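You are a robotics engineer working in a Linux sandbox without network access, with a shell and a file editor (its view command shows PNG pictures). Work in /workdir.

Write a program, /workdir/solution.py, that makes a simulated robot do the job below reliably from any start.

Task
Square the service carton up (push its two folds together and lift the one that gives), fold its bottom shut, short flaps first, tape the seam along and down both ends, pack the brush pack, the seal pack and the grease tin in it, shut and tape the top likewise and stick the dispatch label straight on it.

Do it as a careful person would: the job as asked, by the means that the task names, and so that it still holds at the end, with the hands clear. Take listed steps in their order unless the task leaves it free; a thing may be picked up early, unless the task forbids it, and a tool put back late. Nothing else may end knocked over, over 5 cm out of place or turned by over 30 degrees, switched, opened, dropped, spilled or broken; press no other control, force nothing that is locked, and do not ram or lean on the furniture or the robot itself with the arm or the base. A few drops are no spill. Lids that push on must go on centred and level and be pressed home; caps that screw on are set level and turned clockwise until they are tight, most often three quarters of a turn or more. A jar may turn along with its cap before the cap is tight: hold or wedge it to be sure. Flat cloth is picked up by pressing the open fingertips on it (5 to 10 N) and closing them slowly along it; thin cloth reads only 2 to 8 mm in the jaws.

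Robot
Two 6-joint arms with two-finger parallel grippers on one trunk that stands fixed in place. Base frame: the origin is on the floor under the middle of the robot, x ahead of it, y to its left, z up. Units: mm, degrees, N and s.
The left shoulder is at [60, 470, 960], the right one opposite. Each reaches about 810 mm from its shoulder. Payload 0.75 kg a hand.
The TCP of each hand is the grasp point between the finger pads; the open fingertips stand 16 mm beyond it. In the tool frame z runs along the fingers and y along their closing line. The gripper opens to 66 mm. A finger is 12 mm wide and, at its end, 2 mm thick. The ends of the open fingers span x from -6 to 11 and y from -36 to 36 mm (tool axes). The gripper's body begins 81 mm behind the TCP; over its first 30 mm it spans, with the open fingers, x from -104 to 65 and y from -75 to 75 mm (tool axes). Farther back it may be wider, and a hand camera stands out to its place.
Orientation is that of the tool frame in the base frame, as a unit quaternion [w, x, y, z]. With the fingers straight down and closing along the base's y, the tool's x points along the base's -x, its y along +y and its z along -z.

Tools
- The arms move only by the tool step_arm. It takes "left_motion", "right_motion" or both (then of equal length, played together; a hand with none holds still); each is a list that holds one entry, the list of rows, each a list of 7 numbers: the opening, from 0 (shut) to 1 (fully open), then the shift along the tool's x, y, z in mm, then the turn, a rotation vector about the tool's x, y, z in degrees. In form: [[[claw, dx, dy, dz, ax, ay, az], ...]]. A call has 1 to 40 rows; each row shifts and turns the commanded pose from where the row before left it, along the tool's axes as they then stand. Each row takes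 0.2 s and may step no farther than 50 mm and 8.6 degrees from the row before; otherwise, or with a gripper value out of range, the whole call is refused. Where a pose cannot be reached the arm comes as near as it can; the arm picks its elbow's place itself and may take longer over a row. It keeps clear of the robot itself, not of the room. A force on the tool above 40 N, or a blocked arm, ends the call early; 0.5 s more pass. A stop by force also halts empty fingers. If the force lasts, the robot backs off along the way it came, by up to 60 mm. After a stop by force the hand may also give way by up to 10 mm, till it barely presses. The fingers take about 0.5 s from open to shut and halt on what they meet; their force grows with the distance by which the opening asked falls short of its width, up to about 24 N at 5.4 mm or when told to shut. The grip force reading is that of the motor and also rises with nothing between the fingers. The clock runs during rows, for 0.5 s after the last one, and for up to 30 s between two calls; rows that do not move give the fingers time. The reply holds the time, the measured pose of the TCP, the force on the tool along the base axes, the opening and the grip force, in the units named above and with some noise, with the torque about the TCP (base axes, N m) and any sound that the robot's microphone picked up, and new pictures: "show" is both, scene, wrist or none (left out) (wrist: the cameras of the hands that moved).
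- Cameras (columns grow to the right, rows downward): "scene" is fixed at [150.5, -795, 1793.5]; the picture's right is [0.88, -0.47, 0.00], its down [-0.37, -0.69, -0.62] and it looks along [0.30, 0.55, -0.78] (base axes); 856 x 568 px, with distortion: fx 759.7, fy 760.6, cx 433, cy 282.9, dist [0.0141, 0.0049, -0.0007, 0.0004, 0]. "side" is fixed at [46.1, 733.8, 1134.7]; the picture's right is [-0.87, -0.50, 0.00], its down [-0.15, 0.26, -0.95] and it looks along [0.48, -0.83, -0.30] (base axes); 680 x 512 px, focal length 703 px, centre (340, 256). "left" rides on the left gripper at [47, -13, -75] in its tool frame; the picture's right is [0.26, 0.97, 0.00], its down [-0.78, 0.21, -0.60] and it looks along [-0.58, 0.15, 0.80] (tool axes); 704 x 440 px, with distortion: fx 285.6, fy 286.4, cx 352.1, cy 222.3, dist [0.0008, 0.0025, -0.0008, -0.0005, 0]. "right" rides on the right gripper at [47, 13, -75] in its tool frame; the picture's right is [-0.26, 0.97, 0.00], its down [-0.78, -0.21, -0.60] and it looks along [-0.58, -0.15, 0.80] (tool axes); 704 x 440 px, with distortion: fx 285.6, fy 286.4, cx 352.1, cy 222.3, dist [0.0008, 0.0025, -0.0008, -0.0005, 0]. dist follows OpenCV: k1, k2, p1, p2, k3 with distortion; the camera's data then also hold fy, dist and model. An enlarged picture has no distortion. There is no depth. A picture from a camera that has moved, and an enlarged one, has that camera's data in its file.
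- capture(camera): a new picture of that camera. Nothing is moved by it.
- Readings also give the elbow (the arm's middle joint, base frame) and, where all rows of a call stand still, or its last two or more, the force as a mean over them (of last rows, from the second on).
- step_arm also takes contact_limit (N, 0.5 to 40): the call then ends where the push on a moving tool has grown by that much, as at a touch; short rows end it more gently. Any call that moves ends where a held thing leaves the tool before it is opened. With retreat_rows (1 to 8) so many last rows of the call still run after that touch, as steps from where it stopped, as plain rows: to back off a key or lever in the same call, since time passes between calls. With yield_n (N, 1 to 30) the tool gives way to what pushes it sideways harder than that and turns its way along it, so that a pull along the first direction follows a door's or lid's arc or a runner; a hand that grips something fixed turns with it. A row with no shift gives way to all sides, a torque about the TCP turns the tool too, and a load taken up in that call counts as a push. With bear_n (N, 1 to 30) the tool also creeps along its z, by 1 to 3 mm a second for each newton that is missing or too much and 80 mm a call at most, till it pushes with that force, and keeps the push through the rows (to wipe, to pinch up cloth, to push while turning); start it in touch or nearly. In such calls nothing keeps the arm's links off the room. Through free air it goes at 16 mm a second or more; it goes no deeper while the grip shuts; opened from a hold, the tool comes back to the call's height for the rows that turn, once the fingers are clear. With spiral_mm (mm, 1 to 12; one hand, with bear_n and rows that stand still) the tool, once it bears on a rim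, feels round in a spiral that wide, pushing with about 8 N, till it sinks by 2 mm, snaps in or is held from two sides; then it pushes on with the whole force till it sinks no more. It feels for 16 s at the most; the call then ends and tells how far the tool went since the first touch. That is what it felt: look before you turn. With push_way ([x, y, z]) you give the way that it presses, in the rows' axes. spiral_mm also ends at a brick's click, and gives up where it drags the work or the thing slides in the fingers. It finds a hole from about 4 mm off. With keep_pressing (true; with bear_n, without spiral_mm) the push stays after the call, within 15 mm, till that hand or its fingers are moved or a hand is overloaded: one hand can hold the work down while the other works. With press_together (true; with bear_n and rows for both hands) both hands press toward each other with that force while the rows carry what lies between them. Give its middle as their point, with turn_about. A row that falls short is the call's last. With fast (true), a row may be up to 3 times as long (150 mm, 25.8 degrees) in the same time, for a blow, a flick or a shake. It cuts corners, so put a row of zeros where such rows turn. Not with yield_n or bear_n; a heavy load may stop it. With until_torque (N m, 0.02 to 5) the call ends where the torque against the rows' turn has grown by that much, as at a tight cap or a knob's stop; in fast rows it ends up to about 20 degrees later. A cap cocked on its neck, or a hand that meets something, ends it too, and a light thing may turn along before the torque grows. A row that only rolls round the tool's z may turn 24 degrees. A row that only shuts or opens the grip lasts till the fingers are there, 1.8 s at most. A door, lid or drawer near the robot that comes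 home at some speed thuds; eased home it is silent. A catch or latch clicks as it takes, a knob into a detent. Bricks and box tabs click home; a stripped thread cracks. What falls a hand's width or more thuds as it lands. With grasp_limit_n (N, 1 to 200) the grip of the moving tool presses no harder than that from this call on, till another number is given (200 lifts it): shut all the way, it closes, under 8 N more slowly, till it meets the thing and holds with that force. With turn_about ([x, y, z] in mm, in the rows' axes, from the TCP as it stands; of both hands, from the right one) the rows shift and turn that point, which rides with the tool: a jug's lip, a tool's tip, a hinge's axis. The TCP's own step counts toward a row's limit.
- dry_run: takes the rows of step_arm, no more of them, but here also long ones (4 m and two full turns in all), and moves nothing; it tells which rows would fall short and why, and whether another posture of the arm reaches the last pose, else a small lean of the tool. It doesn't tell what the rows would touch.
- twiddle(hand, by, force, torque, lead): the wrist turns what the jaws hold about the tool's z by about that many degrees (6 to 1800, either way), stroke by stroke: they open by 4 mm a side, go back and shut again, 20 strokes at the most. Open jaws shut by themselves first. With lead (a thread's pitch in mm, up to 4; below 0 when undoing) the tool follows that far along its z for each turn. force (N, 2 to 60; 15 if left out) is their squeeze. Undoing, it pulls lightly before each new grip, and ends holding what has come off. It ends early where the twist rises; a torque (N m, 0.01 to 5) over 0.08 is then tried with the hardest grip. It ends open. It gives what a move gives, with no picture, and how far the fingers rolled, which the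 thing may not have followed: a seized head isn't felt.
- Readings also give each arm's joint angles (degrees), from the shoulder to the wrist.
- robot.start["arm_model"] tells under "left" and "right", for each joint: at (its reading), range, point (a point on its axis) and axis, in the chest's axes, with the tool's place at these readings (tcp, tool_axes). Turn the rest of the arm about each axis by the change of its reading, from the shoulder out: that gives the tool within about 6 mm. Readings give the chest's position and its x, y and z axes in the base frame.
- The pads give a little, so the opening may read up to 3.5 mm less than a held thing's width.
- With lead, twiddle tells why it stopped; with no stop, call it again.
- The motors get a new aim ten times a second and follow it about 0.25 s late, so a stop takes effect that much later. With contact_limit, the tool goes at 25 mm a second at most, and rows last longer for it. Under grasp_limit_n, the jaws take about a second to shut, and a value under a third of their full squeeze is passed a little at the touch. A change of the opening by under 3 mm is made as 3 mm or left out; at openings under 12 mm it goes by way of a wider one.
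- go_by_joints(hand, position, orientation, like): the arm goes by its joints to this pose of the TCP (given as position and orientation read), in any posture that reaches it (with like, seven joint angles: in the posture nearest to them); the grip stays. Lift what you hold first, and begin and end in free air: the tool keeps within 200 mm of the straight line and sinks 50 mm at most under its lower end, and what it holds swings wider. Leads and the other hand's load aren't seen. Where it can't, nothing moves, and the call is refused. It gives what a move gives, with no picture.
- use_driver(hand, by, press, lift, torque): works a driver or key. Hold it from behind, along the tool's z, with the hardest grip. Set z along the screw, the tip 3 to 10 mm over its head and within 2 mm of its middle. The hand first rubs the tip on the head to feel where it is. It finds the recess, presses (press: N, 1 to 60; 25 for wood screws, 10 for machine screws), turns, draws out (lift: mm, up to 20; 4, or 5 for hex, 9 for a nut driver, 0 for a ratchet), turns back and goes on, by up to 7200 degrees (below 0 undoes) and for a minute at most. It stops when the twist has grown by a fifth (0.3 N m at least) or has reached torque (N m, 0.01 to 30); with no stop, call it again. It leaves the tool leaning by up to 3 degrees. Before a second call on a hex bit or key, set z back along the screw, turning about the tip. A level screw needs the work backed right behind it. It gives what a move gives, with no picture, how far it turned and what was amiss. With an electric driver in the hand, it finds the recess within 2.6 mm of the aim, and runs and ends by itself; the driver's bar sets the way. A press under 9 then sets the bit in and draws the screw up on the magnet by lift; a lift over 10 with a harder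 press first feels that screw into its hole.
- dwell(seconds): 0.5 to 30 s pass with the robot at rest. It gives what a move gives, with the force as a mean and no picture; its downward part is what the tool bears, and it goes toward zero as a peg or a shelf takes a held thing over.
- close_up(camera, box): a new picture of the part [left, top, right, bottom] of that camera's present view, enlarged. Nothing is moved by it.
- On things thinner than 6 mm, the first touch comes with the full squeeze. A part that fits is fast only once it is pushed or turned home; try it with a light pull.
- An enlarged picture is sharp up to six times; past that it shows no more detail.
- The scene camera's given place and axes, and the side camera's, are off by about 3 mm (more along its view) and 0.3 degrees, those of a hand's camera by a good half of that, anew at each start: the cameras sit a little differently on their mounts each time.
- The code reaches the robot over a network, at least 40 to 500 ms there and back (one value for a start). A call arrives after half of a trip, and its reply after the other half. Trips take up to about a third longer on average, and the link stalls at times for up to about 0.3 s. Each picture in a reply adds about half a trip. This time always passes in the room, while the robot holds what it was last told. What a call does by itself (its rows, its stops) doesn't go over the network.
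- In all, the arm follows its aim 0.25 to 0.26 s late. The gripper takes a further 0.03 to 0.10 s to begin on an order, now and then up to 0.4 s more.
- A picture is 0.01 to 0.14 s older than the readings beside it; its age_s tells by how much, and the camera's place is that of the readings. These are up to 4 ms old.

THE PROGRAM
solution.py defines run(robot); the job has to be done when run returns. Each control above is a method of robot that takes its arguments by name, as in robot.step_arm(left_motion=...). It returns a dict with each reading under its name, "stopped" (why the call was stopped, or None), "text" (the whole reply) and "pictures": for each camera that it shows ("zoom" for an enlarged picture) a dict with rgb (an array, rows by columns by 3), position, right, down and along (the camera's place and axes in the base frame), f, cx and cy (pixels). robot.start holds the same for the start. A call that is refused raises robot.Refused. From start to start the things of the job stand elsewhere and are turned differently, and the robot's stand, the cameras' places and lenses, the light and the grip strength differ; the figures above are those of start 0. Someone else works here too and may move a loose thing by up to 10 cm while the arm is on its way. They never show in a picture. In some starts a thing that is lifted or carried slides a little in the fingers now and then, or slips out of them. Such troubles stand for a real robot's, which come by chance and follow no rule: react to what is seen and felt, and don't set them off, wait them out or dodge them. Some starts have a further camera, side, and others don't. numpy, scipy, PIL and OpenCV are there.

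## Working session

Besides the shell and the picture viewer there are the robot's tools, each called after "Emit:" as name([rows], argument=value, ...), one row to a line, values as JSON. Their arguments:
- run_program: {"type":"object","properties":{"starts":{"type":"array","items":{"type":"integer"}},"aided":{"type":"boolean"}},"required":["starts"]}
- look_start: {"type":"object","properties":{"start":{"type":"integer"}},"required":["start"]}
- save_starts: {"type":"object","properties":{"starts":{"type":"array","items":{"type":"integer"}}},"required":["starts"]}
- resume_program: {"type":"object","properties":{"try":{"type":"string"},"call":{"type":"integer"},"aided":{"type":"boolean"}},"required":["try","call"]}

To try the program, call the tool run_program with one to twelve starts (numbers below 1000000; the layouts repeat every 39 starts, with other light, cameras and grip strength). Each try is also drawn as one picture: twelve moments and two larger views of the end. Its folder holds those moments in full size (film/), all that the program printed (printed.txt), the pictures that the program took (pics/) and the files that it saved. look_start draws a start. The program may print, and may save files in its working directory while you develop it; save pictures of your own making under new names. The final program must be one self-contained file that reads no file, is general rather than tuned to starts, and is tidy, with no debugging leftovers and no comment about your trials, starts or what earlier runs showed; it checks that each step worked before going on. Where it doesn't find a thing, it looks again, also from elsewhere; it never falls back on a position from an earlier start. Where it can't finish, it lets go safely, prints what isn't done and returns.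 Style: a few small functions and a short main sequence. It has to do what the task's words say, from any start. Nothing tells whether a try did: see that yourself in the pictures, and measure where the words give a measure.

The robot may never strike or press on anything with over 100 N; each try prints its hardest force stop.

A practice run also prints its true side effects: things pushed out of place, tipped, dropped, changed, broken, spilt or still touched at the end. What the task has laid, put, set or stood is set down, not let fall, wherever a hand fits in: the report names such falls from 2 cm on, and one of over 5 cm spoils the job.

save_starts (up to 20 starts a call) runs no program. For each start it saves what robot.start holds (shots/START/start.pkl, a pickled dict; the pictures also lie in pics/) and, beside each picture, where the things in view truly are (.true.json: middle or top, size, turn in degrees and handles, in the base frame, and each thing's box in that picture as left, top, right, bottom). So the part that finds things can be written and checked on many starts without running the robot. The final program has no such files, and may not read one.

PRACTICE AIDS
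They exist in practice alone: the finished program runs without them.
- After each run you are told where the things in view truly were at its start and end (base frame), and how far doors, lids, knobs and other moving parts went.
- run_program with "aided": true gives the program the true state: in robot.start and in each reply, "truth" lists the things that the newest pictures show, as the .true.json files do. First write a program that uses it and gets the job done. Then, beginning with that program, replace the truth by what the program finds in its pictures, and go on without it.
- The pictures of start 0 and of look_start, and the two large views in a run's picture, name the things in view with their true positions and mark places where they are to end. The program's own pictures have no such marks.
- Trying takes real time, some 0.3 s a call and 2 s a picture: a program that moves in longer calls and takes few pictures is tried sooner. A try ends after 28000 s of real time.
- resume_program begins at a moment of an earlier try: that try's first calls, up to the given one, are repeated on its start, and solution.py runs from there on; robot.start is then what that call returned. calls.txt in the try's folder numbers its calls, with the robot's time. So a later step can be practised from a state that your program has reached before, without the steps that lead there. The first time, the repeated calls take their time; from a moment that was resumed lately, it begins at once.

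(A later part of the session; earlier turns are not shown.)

```bash
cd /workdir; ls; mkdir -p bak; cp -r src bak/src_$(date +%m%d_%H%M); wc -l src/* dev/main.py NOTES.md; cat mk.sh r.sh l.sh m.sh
```

```text
NOTES.md
__pycache__
bak
cfg.txt
dev
l.sh
ls_true.py
m.sh
mk.sh
pics
r.sh
runs
shots
solution.py
src
start0
  130 src/a_kin.py
   88 src/b_cam.py
   81 src/c_fit.py
  201 src/d_rig.py
  126 src/e_things.py
   90 src/f_survey.py
   83 src/g_carton.py
   68 src/h_site.py
   85 src/i_packs.py
  190 src/j_square.py
  165 src/k_close.py
   33 src/l_turn.py
   56 src/m_fill.py
   24 src/y_main.py
   22 dev/main.py
   85 NOTES.md
 1527 total
#!/bin/bash
# mk.sh a b..: src/*.py + dev/dbg.py + dev/a.py ... -> solution.py
cd /workdir; cat src/[a-y]_*.py dev/dbg.py $(for f in "$@"; do echo dev/$f.py; done) > solution.py; python3 -m py_compile solution.py
#!/bin/bash
# r.sh run stage [extra cfg]: prepare resume after that stage; prints the call number
cd /workdir; d=$(ls -d runs/$1* | head -1); echo "dict(state='/workdir/$d/st_$2.pkl',$3)" > cfg.txt; ./mk.sh main; echo $(basename $d) $(grep "=== $2 done" $d/log.txt)
#!/bin/bash
# l.sh [n from last] [cols] [tail lines]
cd /workdir; d=${RUN:-$(ls -d runs/* | tail -${1:-1} | head -1)}; echo $d
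sed 's/stopped in row/row/; s/the force on the tool//; s/  */ /g; s/\[ /[/g' $d/log.txt | tail -${3:-100} | cut -c1-${2:-170}
#!/bin/bash
# m.sh cols width names...  (montage from last run)
cd /workdir; d=${RUN:-$(ls -d runs/* | tail -1)}; c=$1; w=$2; shift 2; cd $d
python3 -c "
import sys; sys.path.insert(0,'/workdir/dev')
from vis import *
fs=[f for a in sys.argv[1:] for f in sorted(glob.glob(a+'.png'))]
ims=[]
for f in fs:
    i=cv2.imread(f); i=cv2.resize(i,($w,int(i.shape[0]*$w/i.shape[1])),interpolation=cv2.INTER_AREA); i=(255*(i/255.)**.75).astype(np.uint8); cv2.putText(i,f[:-4],(4,14),0,.5,(0,255,0)); ims.append(i)
montage(ims,$c,$w)" "$@"
```

```bash
cd /workdir; cat src/a_kin.py src/d_rig.py
```

```text
"""Erect, tape, pack, close and label the service carton."""
import itertools

import cv2
import numpy as np
from scipy.optimize import least_squares
from scipy.spatial.transform import Rotation

X, Y, Z = np.eye(3)
TABLE = 740.0


class Failed(Exception):
    """A step did not work and cannot be put right."""


# ---------------------------------------------------------------- geometry

def V(*a):
    return np.array(a, float)


def norm(v):
    return float(np.linalg.norm(v))


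def unit(v):
    return v / norm(v)


def rot(v):
    return Rotation.from_rotvec(v, degrees=True).as_matrix()


def rotvec(R):
    return Rotation.from_matrix(R).as_rotvec(degrees=True)


def cs(a):
    return np.cos(np.radians(a)), np.sin(np.radians(a))


def az(a):
    return V(*cs(a), 0)


def bearing(v):
    return np.degrees(np.arctan2(v[1], v[0]))


def wrap(a, period=360):
    return (a + period / 2) % period - period / 2


def aim(a, tilt):
    """Direction that leans from straight down toward the bearing a."""
    c, s = cs(tilt)
    return s * az(a) - c * Z


def tool(z, x=None, y=None):
    """Tool axes with the fingers along z, and x or y as near as possible to what is given."""
    z = unit(z)
    x = unit(np.cross(y, z) if x is None else x - z * (z @ x))
    return np.stack([x, np.cross(z, x), z], 1)


def tip(p, R, y=0):
    """Hand pose that puts the fingertip (y mm off the middle) at p."""
    return p - R @ V(2, y, 16), R


# ---------------------------------------------------------------- arm kinematics

SHOULDER = {"left": V(60, 470, 960), "right": V(60, -470, 960)}
LOW, HIGH = V(-175, -104, 2, -175, -105, -175), V(175, 70, 178, 175, 126, 175)
STIFFNESS = V(150, 250, 300, 79, 70, 10.4)      # N m / rad
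FRICTION = V(.25, .85, .5, .25, .3, .25)        # degrees by which a moving joint trails
LINKS = [0 * X, V(60, 0, 300), 300 * X, 0 * X, 200 * X, 0 * X]


def chain(side, q):
    """Joint axes, joint points, and the pose of the TCP."""
    s = 1 if side == "right" else -1
    own = np.array([s * Z, Y, Y, s * X, Y, s * X])
    p, R, axes, points = SHOULDER[side], np.eye(3), [], []
    for a, turn, link in zip(own, rot(own * (q - V(0, 0, 90, 0, 0, 0))[:, None]), LINKS):
        axes.append(R @ a)
        points.append(p)
        R = R @ turn
        p = p + R @ link
    return np.array(axes), np.array(points), p, np.stack([-R[:, 2], R[:, 1], R[:, 0]], 1)


def fk(side, q):
    return chain(side, q)[2:]


def ik(side, p, R, flip=False):
    """Joint angles for a pose; flip picks the wrist posture that is bent upward."""
    w = p - 200 * R[:, 2] - SHOULDER[side]
    bend = np.arccos(np.clip((w @ w - 305.9 ** 2 - 300 ** 2) / (2 * 305.9 * 300), -1, 1))
    lean = np.arctan2(norm(w[:2]), w[2]) - np.arctan2(300 * np.sin(bend), 305.9 + 300 * np.cos(bend))
    shoulder, elbow = np.degrees(lean) - 11.31, np.degrees(bend) + 11.31
    M = (rot(Z * bearing(w)) @ rot(Y * (shoulder + elbow - 90))).T @ np.stack([R[:, 2], R[:, 1], -R[:, 0]], 1)
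    roll, pitch, twist = np.degrees([np.arctan2(M[1, 0], -M[2, 0]), np.arccos(np.clip(M[0, 0], -1, 1)),
                                     np.arctan2(M[0, 1], M[0, 2])])
    if flip:
        roll, pitch, twist = wrap(roll + 180), -pitch, wrap(twist + 180)
    s = 1 if side == "right" else -1
    return V(s * bearing(w), shoulder, elbow, s * roll, pitch, s * twist)


def ik_near(side, p, R, q0):
    both = [q0 + wrap(ik(side, p, R, flip) - q0) for flip in (False, True)]
    return min(both, key=lambda q: np.abs(q - q0).sum())


def slack(q):
    """Degrees left to the nearest joint limit or to the stretched elbow."""
    return min((q - LOW).min(), (HIGH - q).min(), q[2] - 22)


def shifted(side, q, error, p, R):
    """Where a frame on the hand truly is; error holds the joints' offsets (6) and the shoulder's (3)."""
    (p0, R0), (p1, R1) = fk(side, q), fk(side, q + error[:6])
    M = R1 @ R0.T
    return p1 + error[6:] + M @ (p - p0), M @ R


# ---------------------------------------------------------------- the robot

OTHER = {"left": "right", "right": "left"}
DOWN = tool(-Z, x=-X)
PARK = V(-75, -25, 115, 0, 80, 0)
HOVER = 1050        # a hand at this height passes over everything


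class Arm:
    """What is known of one arm. Poses are true ones: its errors are taken out on the way to the robot."""

    def __init__(self, side):
        self.side, self.error, self.opening = side, np.zeros(9), 66
        self.lag, self.push = np.zeros(6), np.zeros(3)

    def read(self, reply):
        w, *xyz = reply[self.side + "_orientation"]
        self.reading = ik_near(self.side, V(*reply[self.side + "_position"]), Rotation.from_quat([*xyz, w]).as_matrix(),
                               np.delete(reply[self.side + "_joint angles"], 2))
        self.width = reply[self.side + "_width"]
        self.p, self.R = self.place(self.reading + self.error[:6])

    def place(self, q):
        p, R = fk(self.side, q)
        return p + self.error[6:], R

    def solve(self, p, R, flip=False):
        return ik(self.side, p - self.error[6:], R, flip)

    def reaches(self, p, R, flip=False, margin=4):
        wrist = (p - 200 * R[:, 2] - SHOULDER[self.side])[:2]
        return slack(self.solve(p, R, flip)) > margin and norm(wrist) > 200

    def above(self, p, R, height):
        """The place at that height over p, or as near to it as the arm reaches."""
        p = V(*p[:2], max(p[2], height))
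        while self.solve(p, R)[2] < 30:
            p = p + 5 * unit((SHOULDER[self.side] - p + 200 * R[:, 2]) * V(1, 1, 0))
        return p

    def anchor(self):
        """Take the place where the arm has got to as the one it was sent to."""
        self.q = self.reading + self.error[:6]
        self.sent = self.command()

    def command(self):
        """Pose to ask for, so that the soft, rubbing joints reach q and press with the push."""
        axes, points, p, _ = chain(self.side, self.q)
        give = np.degrees(np.cross(axes, p - points) @ self.push / 1000 / STIFFNESS)
        return fk(self.side, self.q - self.error[:6] + self.lag + give)

    def row(self, p, R, push):
        q = ik_near(self.side, p - self.error[6:], R, self.q)
        if slack(q) < -6 or np.abs(q - self.q).max() > 40:
            raise Failed(f"the {self.side} arm cannot reach {p.round()}")
        self.lag = np.clip(self.lag + (q - self.q) * FRICTION / .12, -FRICTION, FRICTION)
        self.q, self.push = q, push
        (p0, R0), (p1, R1) = self.sent, self.command()
        shift, turn = R0.T @ (p1 - p0), rotvec(R0.T @ R1)
        shift, turn = shift * min(1, 49.5 / (norm(shift) + 1e-9)), turn * min(1, 8.5 / (norm(turn) + 1e-9))
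        self.sent = p0 + R0 @ shift, R0 @ rot(turn)
        return [float(v) for v in (min(self.opening / 66, 1), *shift, *turn)]


class Rig:
    """The two arms and their cameras."""

    def __init__(self, robot):
        self.robot, self.heard = robot, ""
        self.errors = {"left": np.zeros(15), "right": np.zeros(15), "scene": np.zeros(6)}
        self.arms = {side: Arm(side) for side in SHOULDER}
        self.left, self.right = self.arms["left"], self.arms["right"]
        self.scene = View("scene", robot.capture(camera="scene")["pictures"]["scene"])
        self.reply = robot.start
        self.set_errors(self.errors)

    def set_errors(self, errors):
        self.errors = errors
        self.scene.correct(errors)
        for side, arm in self.arms.items():
            arm.error = errors[side][6:]
            arm.read(self.reply)
            arm.anchor()

    def call(self, name, **arguments):
        self.reply = getattr(self.robot, name)(**arguments)
        self.heard += "".join(line for line in self.reply["text"].splitlines() if "heard" in line)
        for arm in self.arms.values():
            arm.read(self.reply)
        return self.reply["stopped"] or ("out of reach" if "out of reach" in self.reply["text"] else None)

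    def move(self, speed=150, turn=40, touching=False, left=None, right=None, **options):
        """Go through goals (p, R, push in N, opening in mm; the last two may be left out), both hands in step.

        Tells why it stopped early, if it did."""
        paths = {arm: path if isinstance(path, list) else [path]
                 for arm, path in ((self.left, left), (self.right, right)) if path is not None}
        rows = {arm: [] for arm in paths}
        for arm in paths:
            if not touching and not arm.push.any():
                arm.anchor()
        for goals in zip(*paths.values()):
            legs = []
            for arm, (p, R, *rest) in zip(paths, goals):
                p0, R0 = arm.place(arm.q)
                push, arm.opening = rest + [0 * Z, arm.opening][len(rest):]
                legs.append((arm, p0, p - p0, R0, rotvec(R0.T @ R), arm.push, push - arm.push))
            n = int(max(max(norm(dp) / min(speed / 5, 28), norm(dr) / min(turn / 5, 6), norm(df) / 4)
                        for _, _, dp, _, dr, _, df in legs)) + 1
            for k in np.arange(1, n + 1) / n:
                for arm, p0, dp, R0, dr, f0, df in legs:
                    rows[arm].append(arm.row(p0 + k * dp, R0 @ rot(k * dr), f0 + k * df))
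        for i in range(0, len(rows[arm]), 40):
            stopped = self.call("step_arm", **{a.side + "_motion": [r[i:i + 40]] for a, r in rows.items()}, **options)
            if stopped:
                for arm in paths:
                    arm.lag, arm.push = np.zeros(6), np.zeros(3)
                    arm.anchor()
                return stopped

    def go(self, *arguments, **options):
        """A move that has to run to its end."""
        stopped = self.move(*arguments, **options)
        if stopped:
            raise Failed(f"a move was stopped: {stopped}")

    def grip(self, arm, width, force=200):
        arm.opening = width
        self.call("step_arm", **{arm.side + "_motion": [[[width / 66, 0, 0, 0, 0, 0, 0]] * 5]}, grasp_limit_n=force)

    def follow(self, arm, joints, speed=250):
        """Go through joint angles; where the wrist passes its straight posture, it has to hop by its joints."""
        bent = [q for q in joints if abs(q[4]) > 7 or q is joints[-1]]
        before = [q for q in bent if q[4] * arm.q[4] > 0]
        if before:
            self.go(speed, **{arm.side: [arm.place(q) for q in before]})
        if len(before) < len(bent):
            q = bent[len(before)] - arm.error[:6]
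            p, R = fk(arm.side, q)
            self.call("go_by_joints", hand=arm.side, position=p.tolist(), like=np.insert(q, 2, 0).tolist(),
                      orientation=np.roll(Rotation.from_matrix(R).as_quat(), 1).tolist())
            arm.lag = np.zeros(6)
            self.go(speed, **{arm.side: [arm.place(q) for q in bent[len(before):]]})

    def swing(self, arm, p, R, flip=False, speed=250):
        """Go to a pose by the shortest way of the joints, with the hand held up on the way."""
        q0, q1 = arm.reading + arm.error[:6], arm.solve(p, R, flip)
        joints = []
        for k in np.linspace(0, 1, int(np.abs(q1 - q0).max() / 3) + 2)[1:]:
            q = q0 + k * (q1 - q0)
            while arm.place(q)[0][2] < arm.p[2] + k * (p[2] - arm.p[2]) - 1:
                q[1] -= .2
            joints.append(q)
        self.follow(arm, joints, speed)

    def park(self, *arms):
        for arm in arms:
            if np.abs(arm.q - PARK).max() > 5:
                self.rise(arm)
                self.swing(arm, *arm.place(PARK))

    def rise(self, arm, height=HOVER):
        if arm.p[2] < height - 10:
            self.go(**{arm.side: [(arm.above(arm.p, arm.R, z), arm.R) for z in np.linspace(arm.p[2], height, 4)[1:]]})

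    def hover(self, arm, p, R, flip=False, height=HOVER):
        """Take the hand up, over, and down to a pose in the open."""
        self.rise(arm, height)
        self.swing(arm, arm.above(p, R, height), R, flip)
        self.go(**{arm.side: (p, R)})

    def touch(self, arm, p, R, depth=14):
        """Go down through a pose till the hand meets something; tells how far above the pose that was."""
        self.go(**{arm.side: (p + 14 * Z, R)}, speed=80)
        if not self.move(25, contact_limit=10, **{arm.side: (p - depth * Z, R)}):
            raise Failed(f"the {arm.side} hand touched nothing")
        return arm.p[2] - p[2]

    def view(self, arm):
        """A picture from the hand's camera."""
        self.call("dwell", seconds=.5)
        picture = self.robot.capture(camera=arm.side)["pictures"][arm.side]
        return View(arm.side, picture, arm.reading).correct(self.errors)

    def overview(self, centre=None, size=500):
        """A picture from the fixed camera, enlarged about a point if one is given."""
        if centre is None:
            return View("scene", self.robot.capture(camera="scene")["pictures"]["scene"]).correct(self.errors)
        frame = V(*self.scene.rgb.shape[1::-1])
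        half = frame * min(.5, size * self.scene.K[0, 0] / norm(centre - self.scene.p) / frame[1] / 2)
        middle = np.clip(self.scene.project(centre), half, frame - half)
        box = [int(v) for v in (*(middle - half), *(middle + half))]
        return View("scene", self.robot.close_up(camera="scene", box=box)["pictures"]["zoom"]).correct(self.errors)


def eye(place, target, roll=0):
    """Hand pose that has its camera at that place, with the target in view beyond the fingers."""
    R = tool(target - place, x=-X) @ rot(Z * roll) @ rot(Y * 25)
    return place - R @ V(47, 0, -75), R
```

```bash
cd /workdir; cat src/g_carton.py src/h_site.py src/k_close.py
```

```text
# ---------------------------------------------------------------- the carton

ON_FLAPS, ON_BOTTOM = 177, 105      # height of the upper creases, with the lower flaps open or shut
FLAPS = "near", "left", "far", "right"


def carton_faces(shear, upper, lower):
    """Walls and flaps about the carton's middle: x along the seam, z along the tube. Flaps at None are left out."""
    side = az(shear) * 75
    corners = [110 * X + side, 110 * X - side, -110 * X - side, -110 * X + side]
    faces = []
    for i, a in enumerate(corners):
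        along, half = corners[(i + 1) % 4] - a, 51 if i % 2 else 47
        faces.append(sheet(a - half * Z, along, 2 * half * Z))
        for up, angle in ((Z, upper[i]), (-Z, lower[i])):
            if angle is not None:
                c, s = cs(angle)
                slit = unit(along) * (2 if i % 2 else 4)
                faces.append(sheet(a + half * up + slit, along - 2 * slit, 75 * (c * up + s * np.cross(unit(along), Z))))
    return np.array(faces)


class Box:
    """The upright carton. u runs along its seam toward the robot, l across it to the left, z up from the creases."""

    def __init__(self, pose, height, shear=90, flaps=(0, 0, 0, 0)):
        self.pose, self.height, self.shear, self.flaps = V(*pose), height, shear, dict(zip(FLAPS, flaps))
        self.u, self.heading = az(pose[2]), pose[2]
        self.l = np.cross(self.u, Z)

    def at(self, u=0, l=0, z=0):
        return V(*self.pose[:2], TABLE + self.height + z) + u * self.u + l * self.l

    def crease(self, flap):
        """Middle of a flap's crease, and the level direction in which the flap shuts."""
        side = rot(Z * self.shear) @ self.u
        return {"near": (self.at(108.5, 0, -4), np.cross(side, -Z)), "far": (self.at(-108.5, 0, -4), np.cross(side, Z)),
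                "left": (self.at() - 73.5 * side, -self.l), "right": (self.at() + 73.5 * side, self.l)}[flap]

    def model(self, x):
        """x: place, heading, shear and the four flaps' angles."""
        covered = min(self.flaps["left"], self.flaps["right"]) > 60
        upper = [None if covered and i % 2 == 0 else a for i, a in enumerate(x[4:])]
        faces = carton_faces(x[3], upper, [0 if self.height == ON_FLAPS else None] * 4)
        return outlined(placed(faces + (self.height - 51) * Z, x))

    def room(self):
        return [(self.pose, [(240, 240, 0, 0, 180)])]

    def state(self):
        return V(*self.pose, self.shear, *self.flaps.values())


def lying(x):
    """Edges and faces of the open tube on its long wall; x: middle of that wall, its bearing, the walls' angle."""
    c, s = cs(x[3])
    faces = carton_faces(x[3], [0] * 4, [0] * 4) @ np.array([X, Z, -Y]) + V(75 * c, 0, 75 * s + 2)
    return outlined(placed(faces, x))


def search(views, model, guess, spread, good=.63):
    """Fit a model near the guess; if little of it is seen there, try all round."""
    best = fit_edges(views, model, guess, spread)
    for radius, count, turns in ((30, 3, (-16, 0, 16)), (80, 9, (0,))):
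        if best[1] < good:
            shifts = [np.pad(radius * az(a) + turn * Z, (0, len(guess) - 3))
                      for a in np.linspace(0, 360, count, False) for turn in turns]
            best = max([best] + [fit_edges(views, model, guess + s, spread) for s in shifts], key=lambda fit: fit[1])
    return best


def look_at_box(rig, box, *arms):
    """Measure the upright carton anew, with the fixed camera and with these hands, which are left raised."""
    for arm in arms:
        rig.rise(arm)
    stands = [(arm, 0) for arm in arms] if len(arms) > 1 else [(*arms, -75), (*arms, 0)]
    views = [view_from_above(rig, arm, box.at(0, 0, -20), side) for arm, side in stands] + [rig.overview(box.at(0, 0, -30), 480)]
    x, share = search(views, box.model, box.state(), (12, 12, 4, 4 if box.height == ON_FLAPS else .3, 8, 8, 8, 8))
    if share < .4:
        raise Failed("the carton is not to be seen upright")
    return Box(x[:3], box.height, x[3], x[4:])


# ---------------------------------------------------------------- poses at the upright carton

ROLLER, GRIP = V(141.5, -50.5, 0), V(-40, -17.5, -5)       # in the tape gun's own axes


def gun_axes(box, lean):
    return rot(box.l * -lean) @ np.stack([-Z, -box.u, -box.l], 1)


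def gun_pose(box, s, z, lean, push=0 * Z):
    """Hand pose that has the gun's roller over the seam at s, z, with the handle leant toward the robot."""
    G = gun_axes(box, lean)
    return box.at(s, 0, z) + G @ (GRIP - ROLLER), G @ rot(Y * -40) @ DOWN, push


def holding(box, turn=-35, force=0, roll=0, u=19, l=24, z=0):
    """The open left hand on the shut long flaps, its far finger at u, l; as it stands, one finger is on each flap."""
    ahead = az(box.heading - 180 + turn)
    R = rot(ahead * -roll) @ tool(aim(bearing(ahead), 43), x=-Z)
    return *tip(box.at(u, l, z + 7), R, 34), -force * Z


def aside(box, force=0, z=0):
    """The left hand on the left long flap alone, out of the tape gun's way."""
    return holding(box, -80, force, 0, -20, 62, z)


def squeezing(pose, roll, grip, lift=0, away=0, force=0):
    """Both open hands on the carton's long sides; it stands upright at roll 0, and on its top flaps at 180.

    Only the ends of the finger pads hold on card, so the hands stay nearly square to the sides."""
    M, (c, s) = rot(Z * pose[2]) @ rot(Y * roll), cs(roll)
    middle = V(*pose[:2], TABLE + 111 * abs(s) + max(54 * c, -126 * c) + lift) + M @ grip
    up = M[:, 2] * np.sign(grip[2])
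    return [(*tip(middle + (79 + away) * out, tool(-out - .14 * up, x=-up)), -force * out) for out in (-M[:, 1], M[:, 1])]


def squeezing_room(rig, bench, pose, roll, grip, *kinds):
    """Least room, in degrees and millimetres, that the arms have in this hold."""
    rooms = []
    for arm, (p, R, _) in zip(rig.arms.values(), squeezing(pose, roll, grip, away=8)):
        wrist = p - 200 * R[:, 2] - SHOULDER[arm.side]
        rooms += [slack(arm.solve(p, R, True)), (norm(wrist[:2]) - 160) / 3, bench.gap(hand_points(p, R, 66), *kinds)]
    return min(rooms)


def site_score(rig, bench, box):
    """How much room the arms have, in degrees and millimetres, to shut, tape and turn the carton at this place."""
    roll, grip = (180, -34 * Z) if box.height == ON_FLAPS else (0, 34 * Z)
    near = gun_pose(box, 112, -36, near_lean(box))[:2]
    joints = [rig.left.solve(*holding(box)[:2]), rig.left.solve(*aside(box)[:2]), rig.right.solve(*near, True),
              rig.right.solve(*gun_pose(box, -140, 30, -5)[:2]), rig.right.solve(*gun_pose(box, 104, 8, -5)[:2])]
    gun = box.at(-140, 0, -46) + (GUN.faces.reshape(-1, 3) - 29 * Z - ROLLER) @ gun_axes(box, 0).T
    return min(*map(slack, joints), bench.gap(np.r_[patch(box.pose, 220, 150), gun]) - 8, bench.gap(hand_points(*near)) + 10,
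               max(squeezing_room(rig, bench, box.pose, roll, grip + off * X) for off in (-50, 0, 50)),
               box.pose[0] - bench.edge - 85)


def near_lean(box):
    return 76 if box.height == ON_FLAPS else 70


def choose_site(rig, bench, height):
    """The best place and heading for the upright carton."""
    poses = itertools.product(range(330, 431, 15), range(-130, -221, -15), (155, 162, 169))
    return max((Box(pose, height) for pose in poses), key=lambda box: site_score(rig, bench, box)).pose


# ---------------------------------------------------------------- folding and taping

def fold_short(rig, box, flap):
    """Bend a short flap far past shut and hold it there, so that it stays nearly shut.

    The light carton slides away from any push that is not steep, so the finger's back first bears on the flap's edge."""
    crease, inward = box.crease(flap)

    def pose(h, z, upright=0, force=0):
        R = rot(np.cross(Z, inward) * 42 * (1 - upright)) @ tool(aim(bearing(box.l), 19 * upright), x=-box.l)
        return *tip(crease + h * inward + z * Z + 20 * box.l, R), -force * Z

    path = [(-18, 80), (-12, 71, 0, 3), (-6, 67, 0, 6), (0, 63, 0, 7), (15, 51, 0, 7), (30, 35, 0, 8), (44, 15, 0, 9),
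            (45, 7, .5, 9), (45, 2, 1, 10), (44, -24, 1, 12)]
    path = [goal for goal in path if goal[0] > 75 * cs(box.flaps[flap])[1] - 40] or path[-4:]
    rig.right.opening = 0
    rig.hover(rig.right, *pose(path[0][0], path[0][1] + 25)[:2])
    rig.go(40, 25, right=[pose(*goal) for goal in path])
    rig.call("dwell", seconds=30)
    rig.go(70, touching=True, right=[pose(45, 0, 1), pose(45, 90, 1)])
    box.flaps[flap] = 75


def fold_shorts(rig, box):
    rig.park(rig.left)
    for flap in ("far", "near") * 3:
        if box.flaps[flap] < 69:
            fold_short(rig, box, flap)
            box = look_at_box(rig, box, rig.right)
    if min(box.flaps["far"], box.flaps["near"]) < 66:
        raise Failed("the short flaps do not stay folded")
    return box


def wedge(box, z, force=0):
    """The open right hand between the edges of the short flaps."""
    return *tip(box.at(0, -38, z), tool(aim(bearing(box.l), 5), x=box.l)), -force * Z


def on_edge(box, flap, angle, force=0, up=0):
    """A hand that reaches in from the side and lies on a long flap's edge, so that it pushes steeply."""
    crease, inward = box.crease(flap)
    c, s = cs(angle)
    along = (65 if flap == "left" else 0) - (crease - box.at()) @ box.u
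    place = crease + along * box.u + (75 * s + 16) * inward + (75 * c + 3 * s + 4 + up) * Z
    return *tip(place, tool(aim(bearing(inward), 72), x=-Z)), -force * Z


def crease_long(rig, box, flap):
    """Bend a long flap so far that it stays half shut; for the first, the right hand holds the short flaps down."""
    arm, start = rig.arms[flap], box.flaps[flap]

    def arc(*angles):
        rig.go(35, touching=True, **{flap: [on_edge(box, flap, a, 11) for a in np.linspace(*angles, 7)]})

    arm.opening = 40
    rig.hover(arm, *on_edge(box, flap, start, 0, 18)[:2])
    if flap == "left":
        rig.right.opening = 66
        rig.hover(rig.right, *wedge(box, 40)[:2])
        rig.go(35, right=[wedge(box, -5), wedge(box, -26, 8)])
    rig.go(35, **{flap: on_edge(box, flap, start)})
    arc(start, 42)
    if flap == "left":
        rig.go(60, touching=True, right=[(*wedge(box, -20), 40), wedge(box, 130)])
    arc(42, 83)
    rig.call("dwell", seconds=15)
    rig.go(60, touching=True, **{flap: [on_edge(box, flap, a) for a in (70, 57, 45)] + [on_edge(box, flap, 45, 0, 40)]})
    box.flaps.update({flap: 47, "near": 87, "far": 87})


def press_longs(rig, box):
    """Press both long flaps shut with the right hand, and hand them over to the left one."""
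    def both(angle, force=0, up=0):
        c, s = cs(angle)
        return *tip(box.at(-72, 0, 52 * c + 3 + up), tool(-Z, x=box.u)), -force * Z, 2 * (73.5 - 52 * s) - 3

    rig.right.opening = 66
    rig.hover(rig.right, *both(48, 0, 25)[:2])
    rig.go(30, right=[both(a, a / 5) for a in (48, 58, 68, 78, 90)])
    rig.left.opening = 66
    rig.hover(rig.left, *holding(box, z=15)[:2])
    rig.go(30, left=[holding(box), holding(box, force=20)])
    rig.go(80, right=[both(90), both(90, 0, 110)])
    box.flaps.update(near=90, far=90, left=90, right=90)


def fold_longs(rig, box):
    """Shut the long flaps over the short ones; the left hand is left holding them."""
    for flap in ("left", "right"):
        crease_long(rig, box, flap)
        box = look_at_box(rig, box, rig.left, rig.right)
    press_longs(rig, box)
    return box


def gun_grasp(pose, tilt):
    G = rot(Z * pose[2])
    return V(*pose[:2], TABLE + 29) + G @ GRIP, G @ rot(Y * -tilt) @ DOWN


def take_gun(rig, bench):
    right = rig.right
    p, R = gun_grasp(bench.locate(rig, GUN, right), 35)
    right.opening = 50
    rig.hover(right, p + 70 * Z, R)
    rig.go(60, right=(p, R))
    rig.grip(right, 0)
    if abs(right.width - 21) > 5:
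        raise Failed("the tape gun is not in the hand")
    rig.go(100, right=(p + 90 * Z, R))


def return_gun(rig, bench):
    right = rig.right
    p, R = gun_grasp(bench.at[GUN], 39)
    rig.swing(right, p + 260 * Z, R, speed=150)
    rig.go(100, right=(p + 25 * Z, R))
    rig.go(30, right=(p - 1 * Z, R))
    rig.grip(right, 50)
    rig.go(80, right=(p + 80 * Z, R))


def turn_gun(rig, box, s, z, lean, flip):
    """Turn the gun about its roller, which stays where it is, into the other posture of the wrist."""
    arm, roller = rig.right, (rot(Y * -40) @ DOWN).T @ (ROLLER - GRIP)
    q0, q1, joints = arm.q, arm.solve(*gun_pose(box, s, z, lean)[:2], flip), []
    for k in np.linspace(0, 1, 41)[1:]:
        q = q0 + k * (q1 - q0)
        for _ in range(6):
            axes, points, p, R = chain("right", q)
            p = p + R @ roller
            q[:3] += np.degrees(np.linalg.solve(np.cross(axes, p - points)[:3].T, box.at(s, 0, z) - arm.error[6:] - p))
        joints.append(q)
    rig.follow(arm, joints, 200)


def lay_tape(rig, box):
    """Roll the tape up the far end, along the seam and down the near end, and cut it there."""
    def roll(speed, *goals, touching=True):
        rig.heard = ""
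        rig.go(speed, 25, touching, right=[gun_pose(box, *goal) for goal in goals])
        return rig.heard

    rig.rise(rig.right)
    p, R, _ = gun_pose(box, -100, 40, 0)
    rig.swing(rig.right, p - 170 * box.l, R, speed=120)
    roll(100, (-145, 30, -4), (-140, -46, 0), touching=False)
    roll(30, (-130, -46, 0), touching=False)
    roll(27, (-76, -46, 0), (-76, -16, 0), (-125, -16, 0))
    roll(50, (-125, 19, 0), (-95, 22, -5), touching=False)
    roll(30, (-95, 8, -5), (-95, 8, -5, -20 * Z), (-25, 8, -5, -20 * Z))
    rig.go(80, left=[holding(box), holding(box, z=30), aside(box, z=30), aside(box, z=4)])
    rig.go(40, left=aside(box, 18))
    roll(40, (25, 8, -5, -17 * Z), (104, 8, -5, -12 * Z), (108, 39, 0))
    lean = near_lean(box)
    turn_gun(rig, box, 108, 39, lean - 10, True)
    roll(60, (140, 29, lean - 8), (140, -9, lean - 2), touching=False)
    roll(25, (124, -9, lean - 2), (112, -9, lean, -3 * box.u), (112, -36, lean, -3 * box.u))
    roll(60, *[(112, -44, a, -3 * box.u) for a in (55, 45, 38)])
    roll(60, (150, -35, 38), (150, 50, 45))
    turn_gun(rig, box, 150, 50, 0, False)
    rig.go(80, left=[aside(box), aside(box, z=50)])
```

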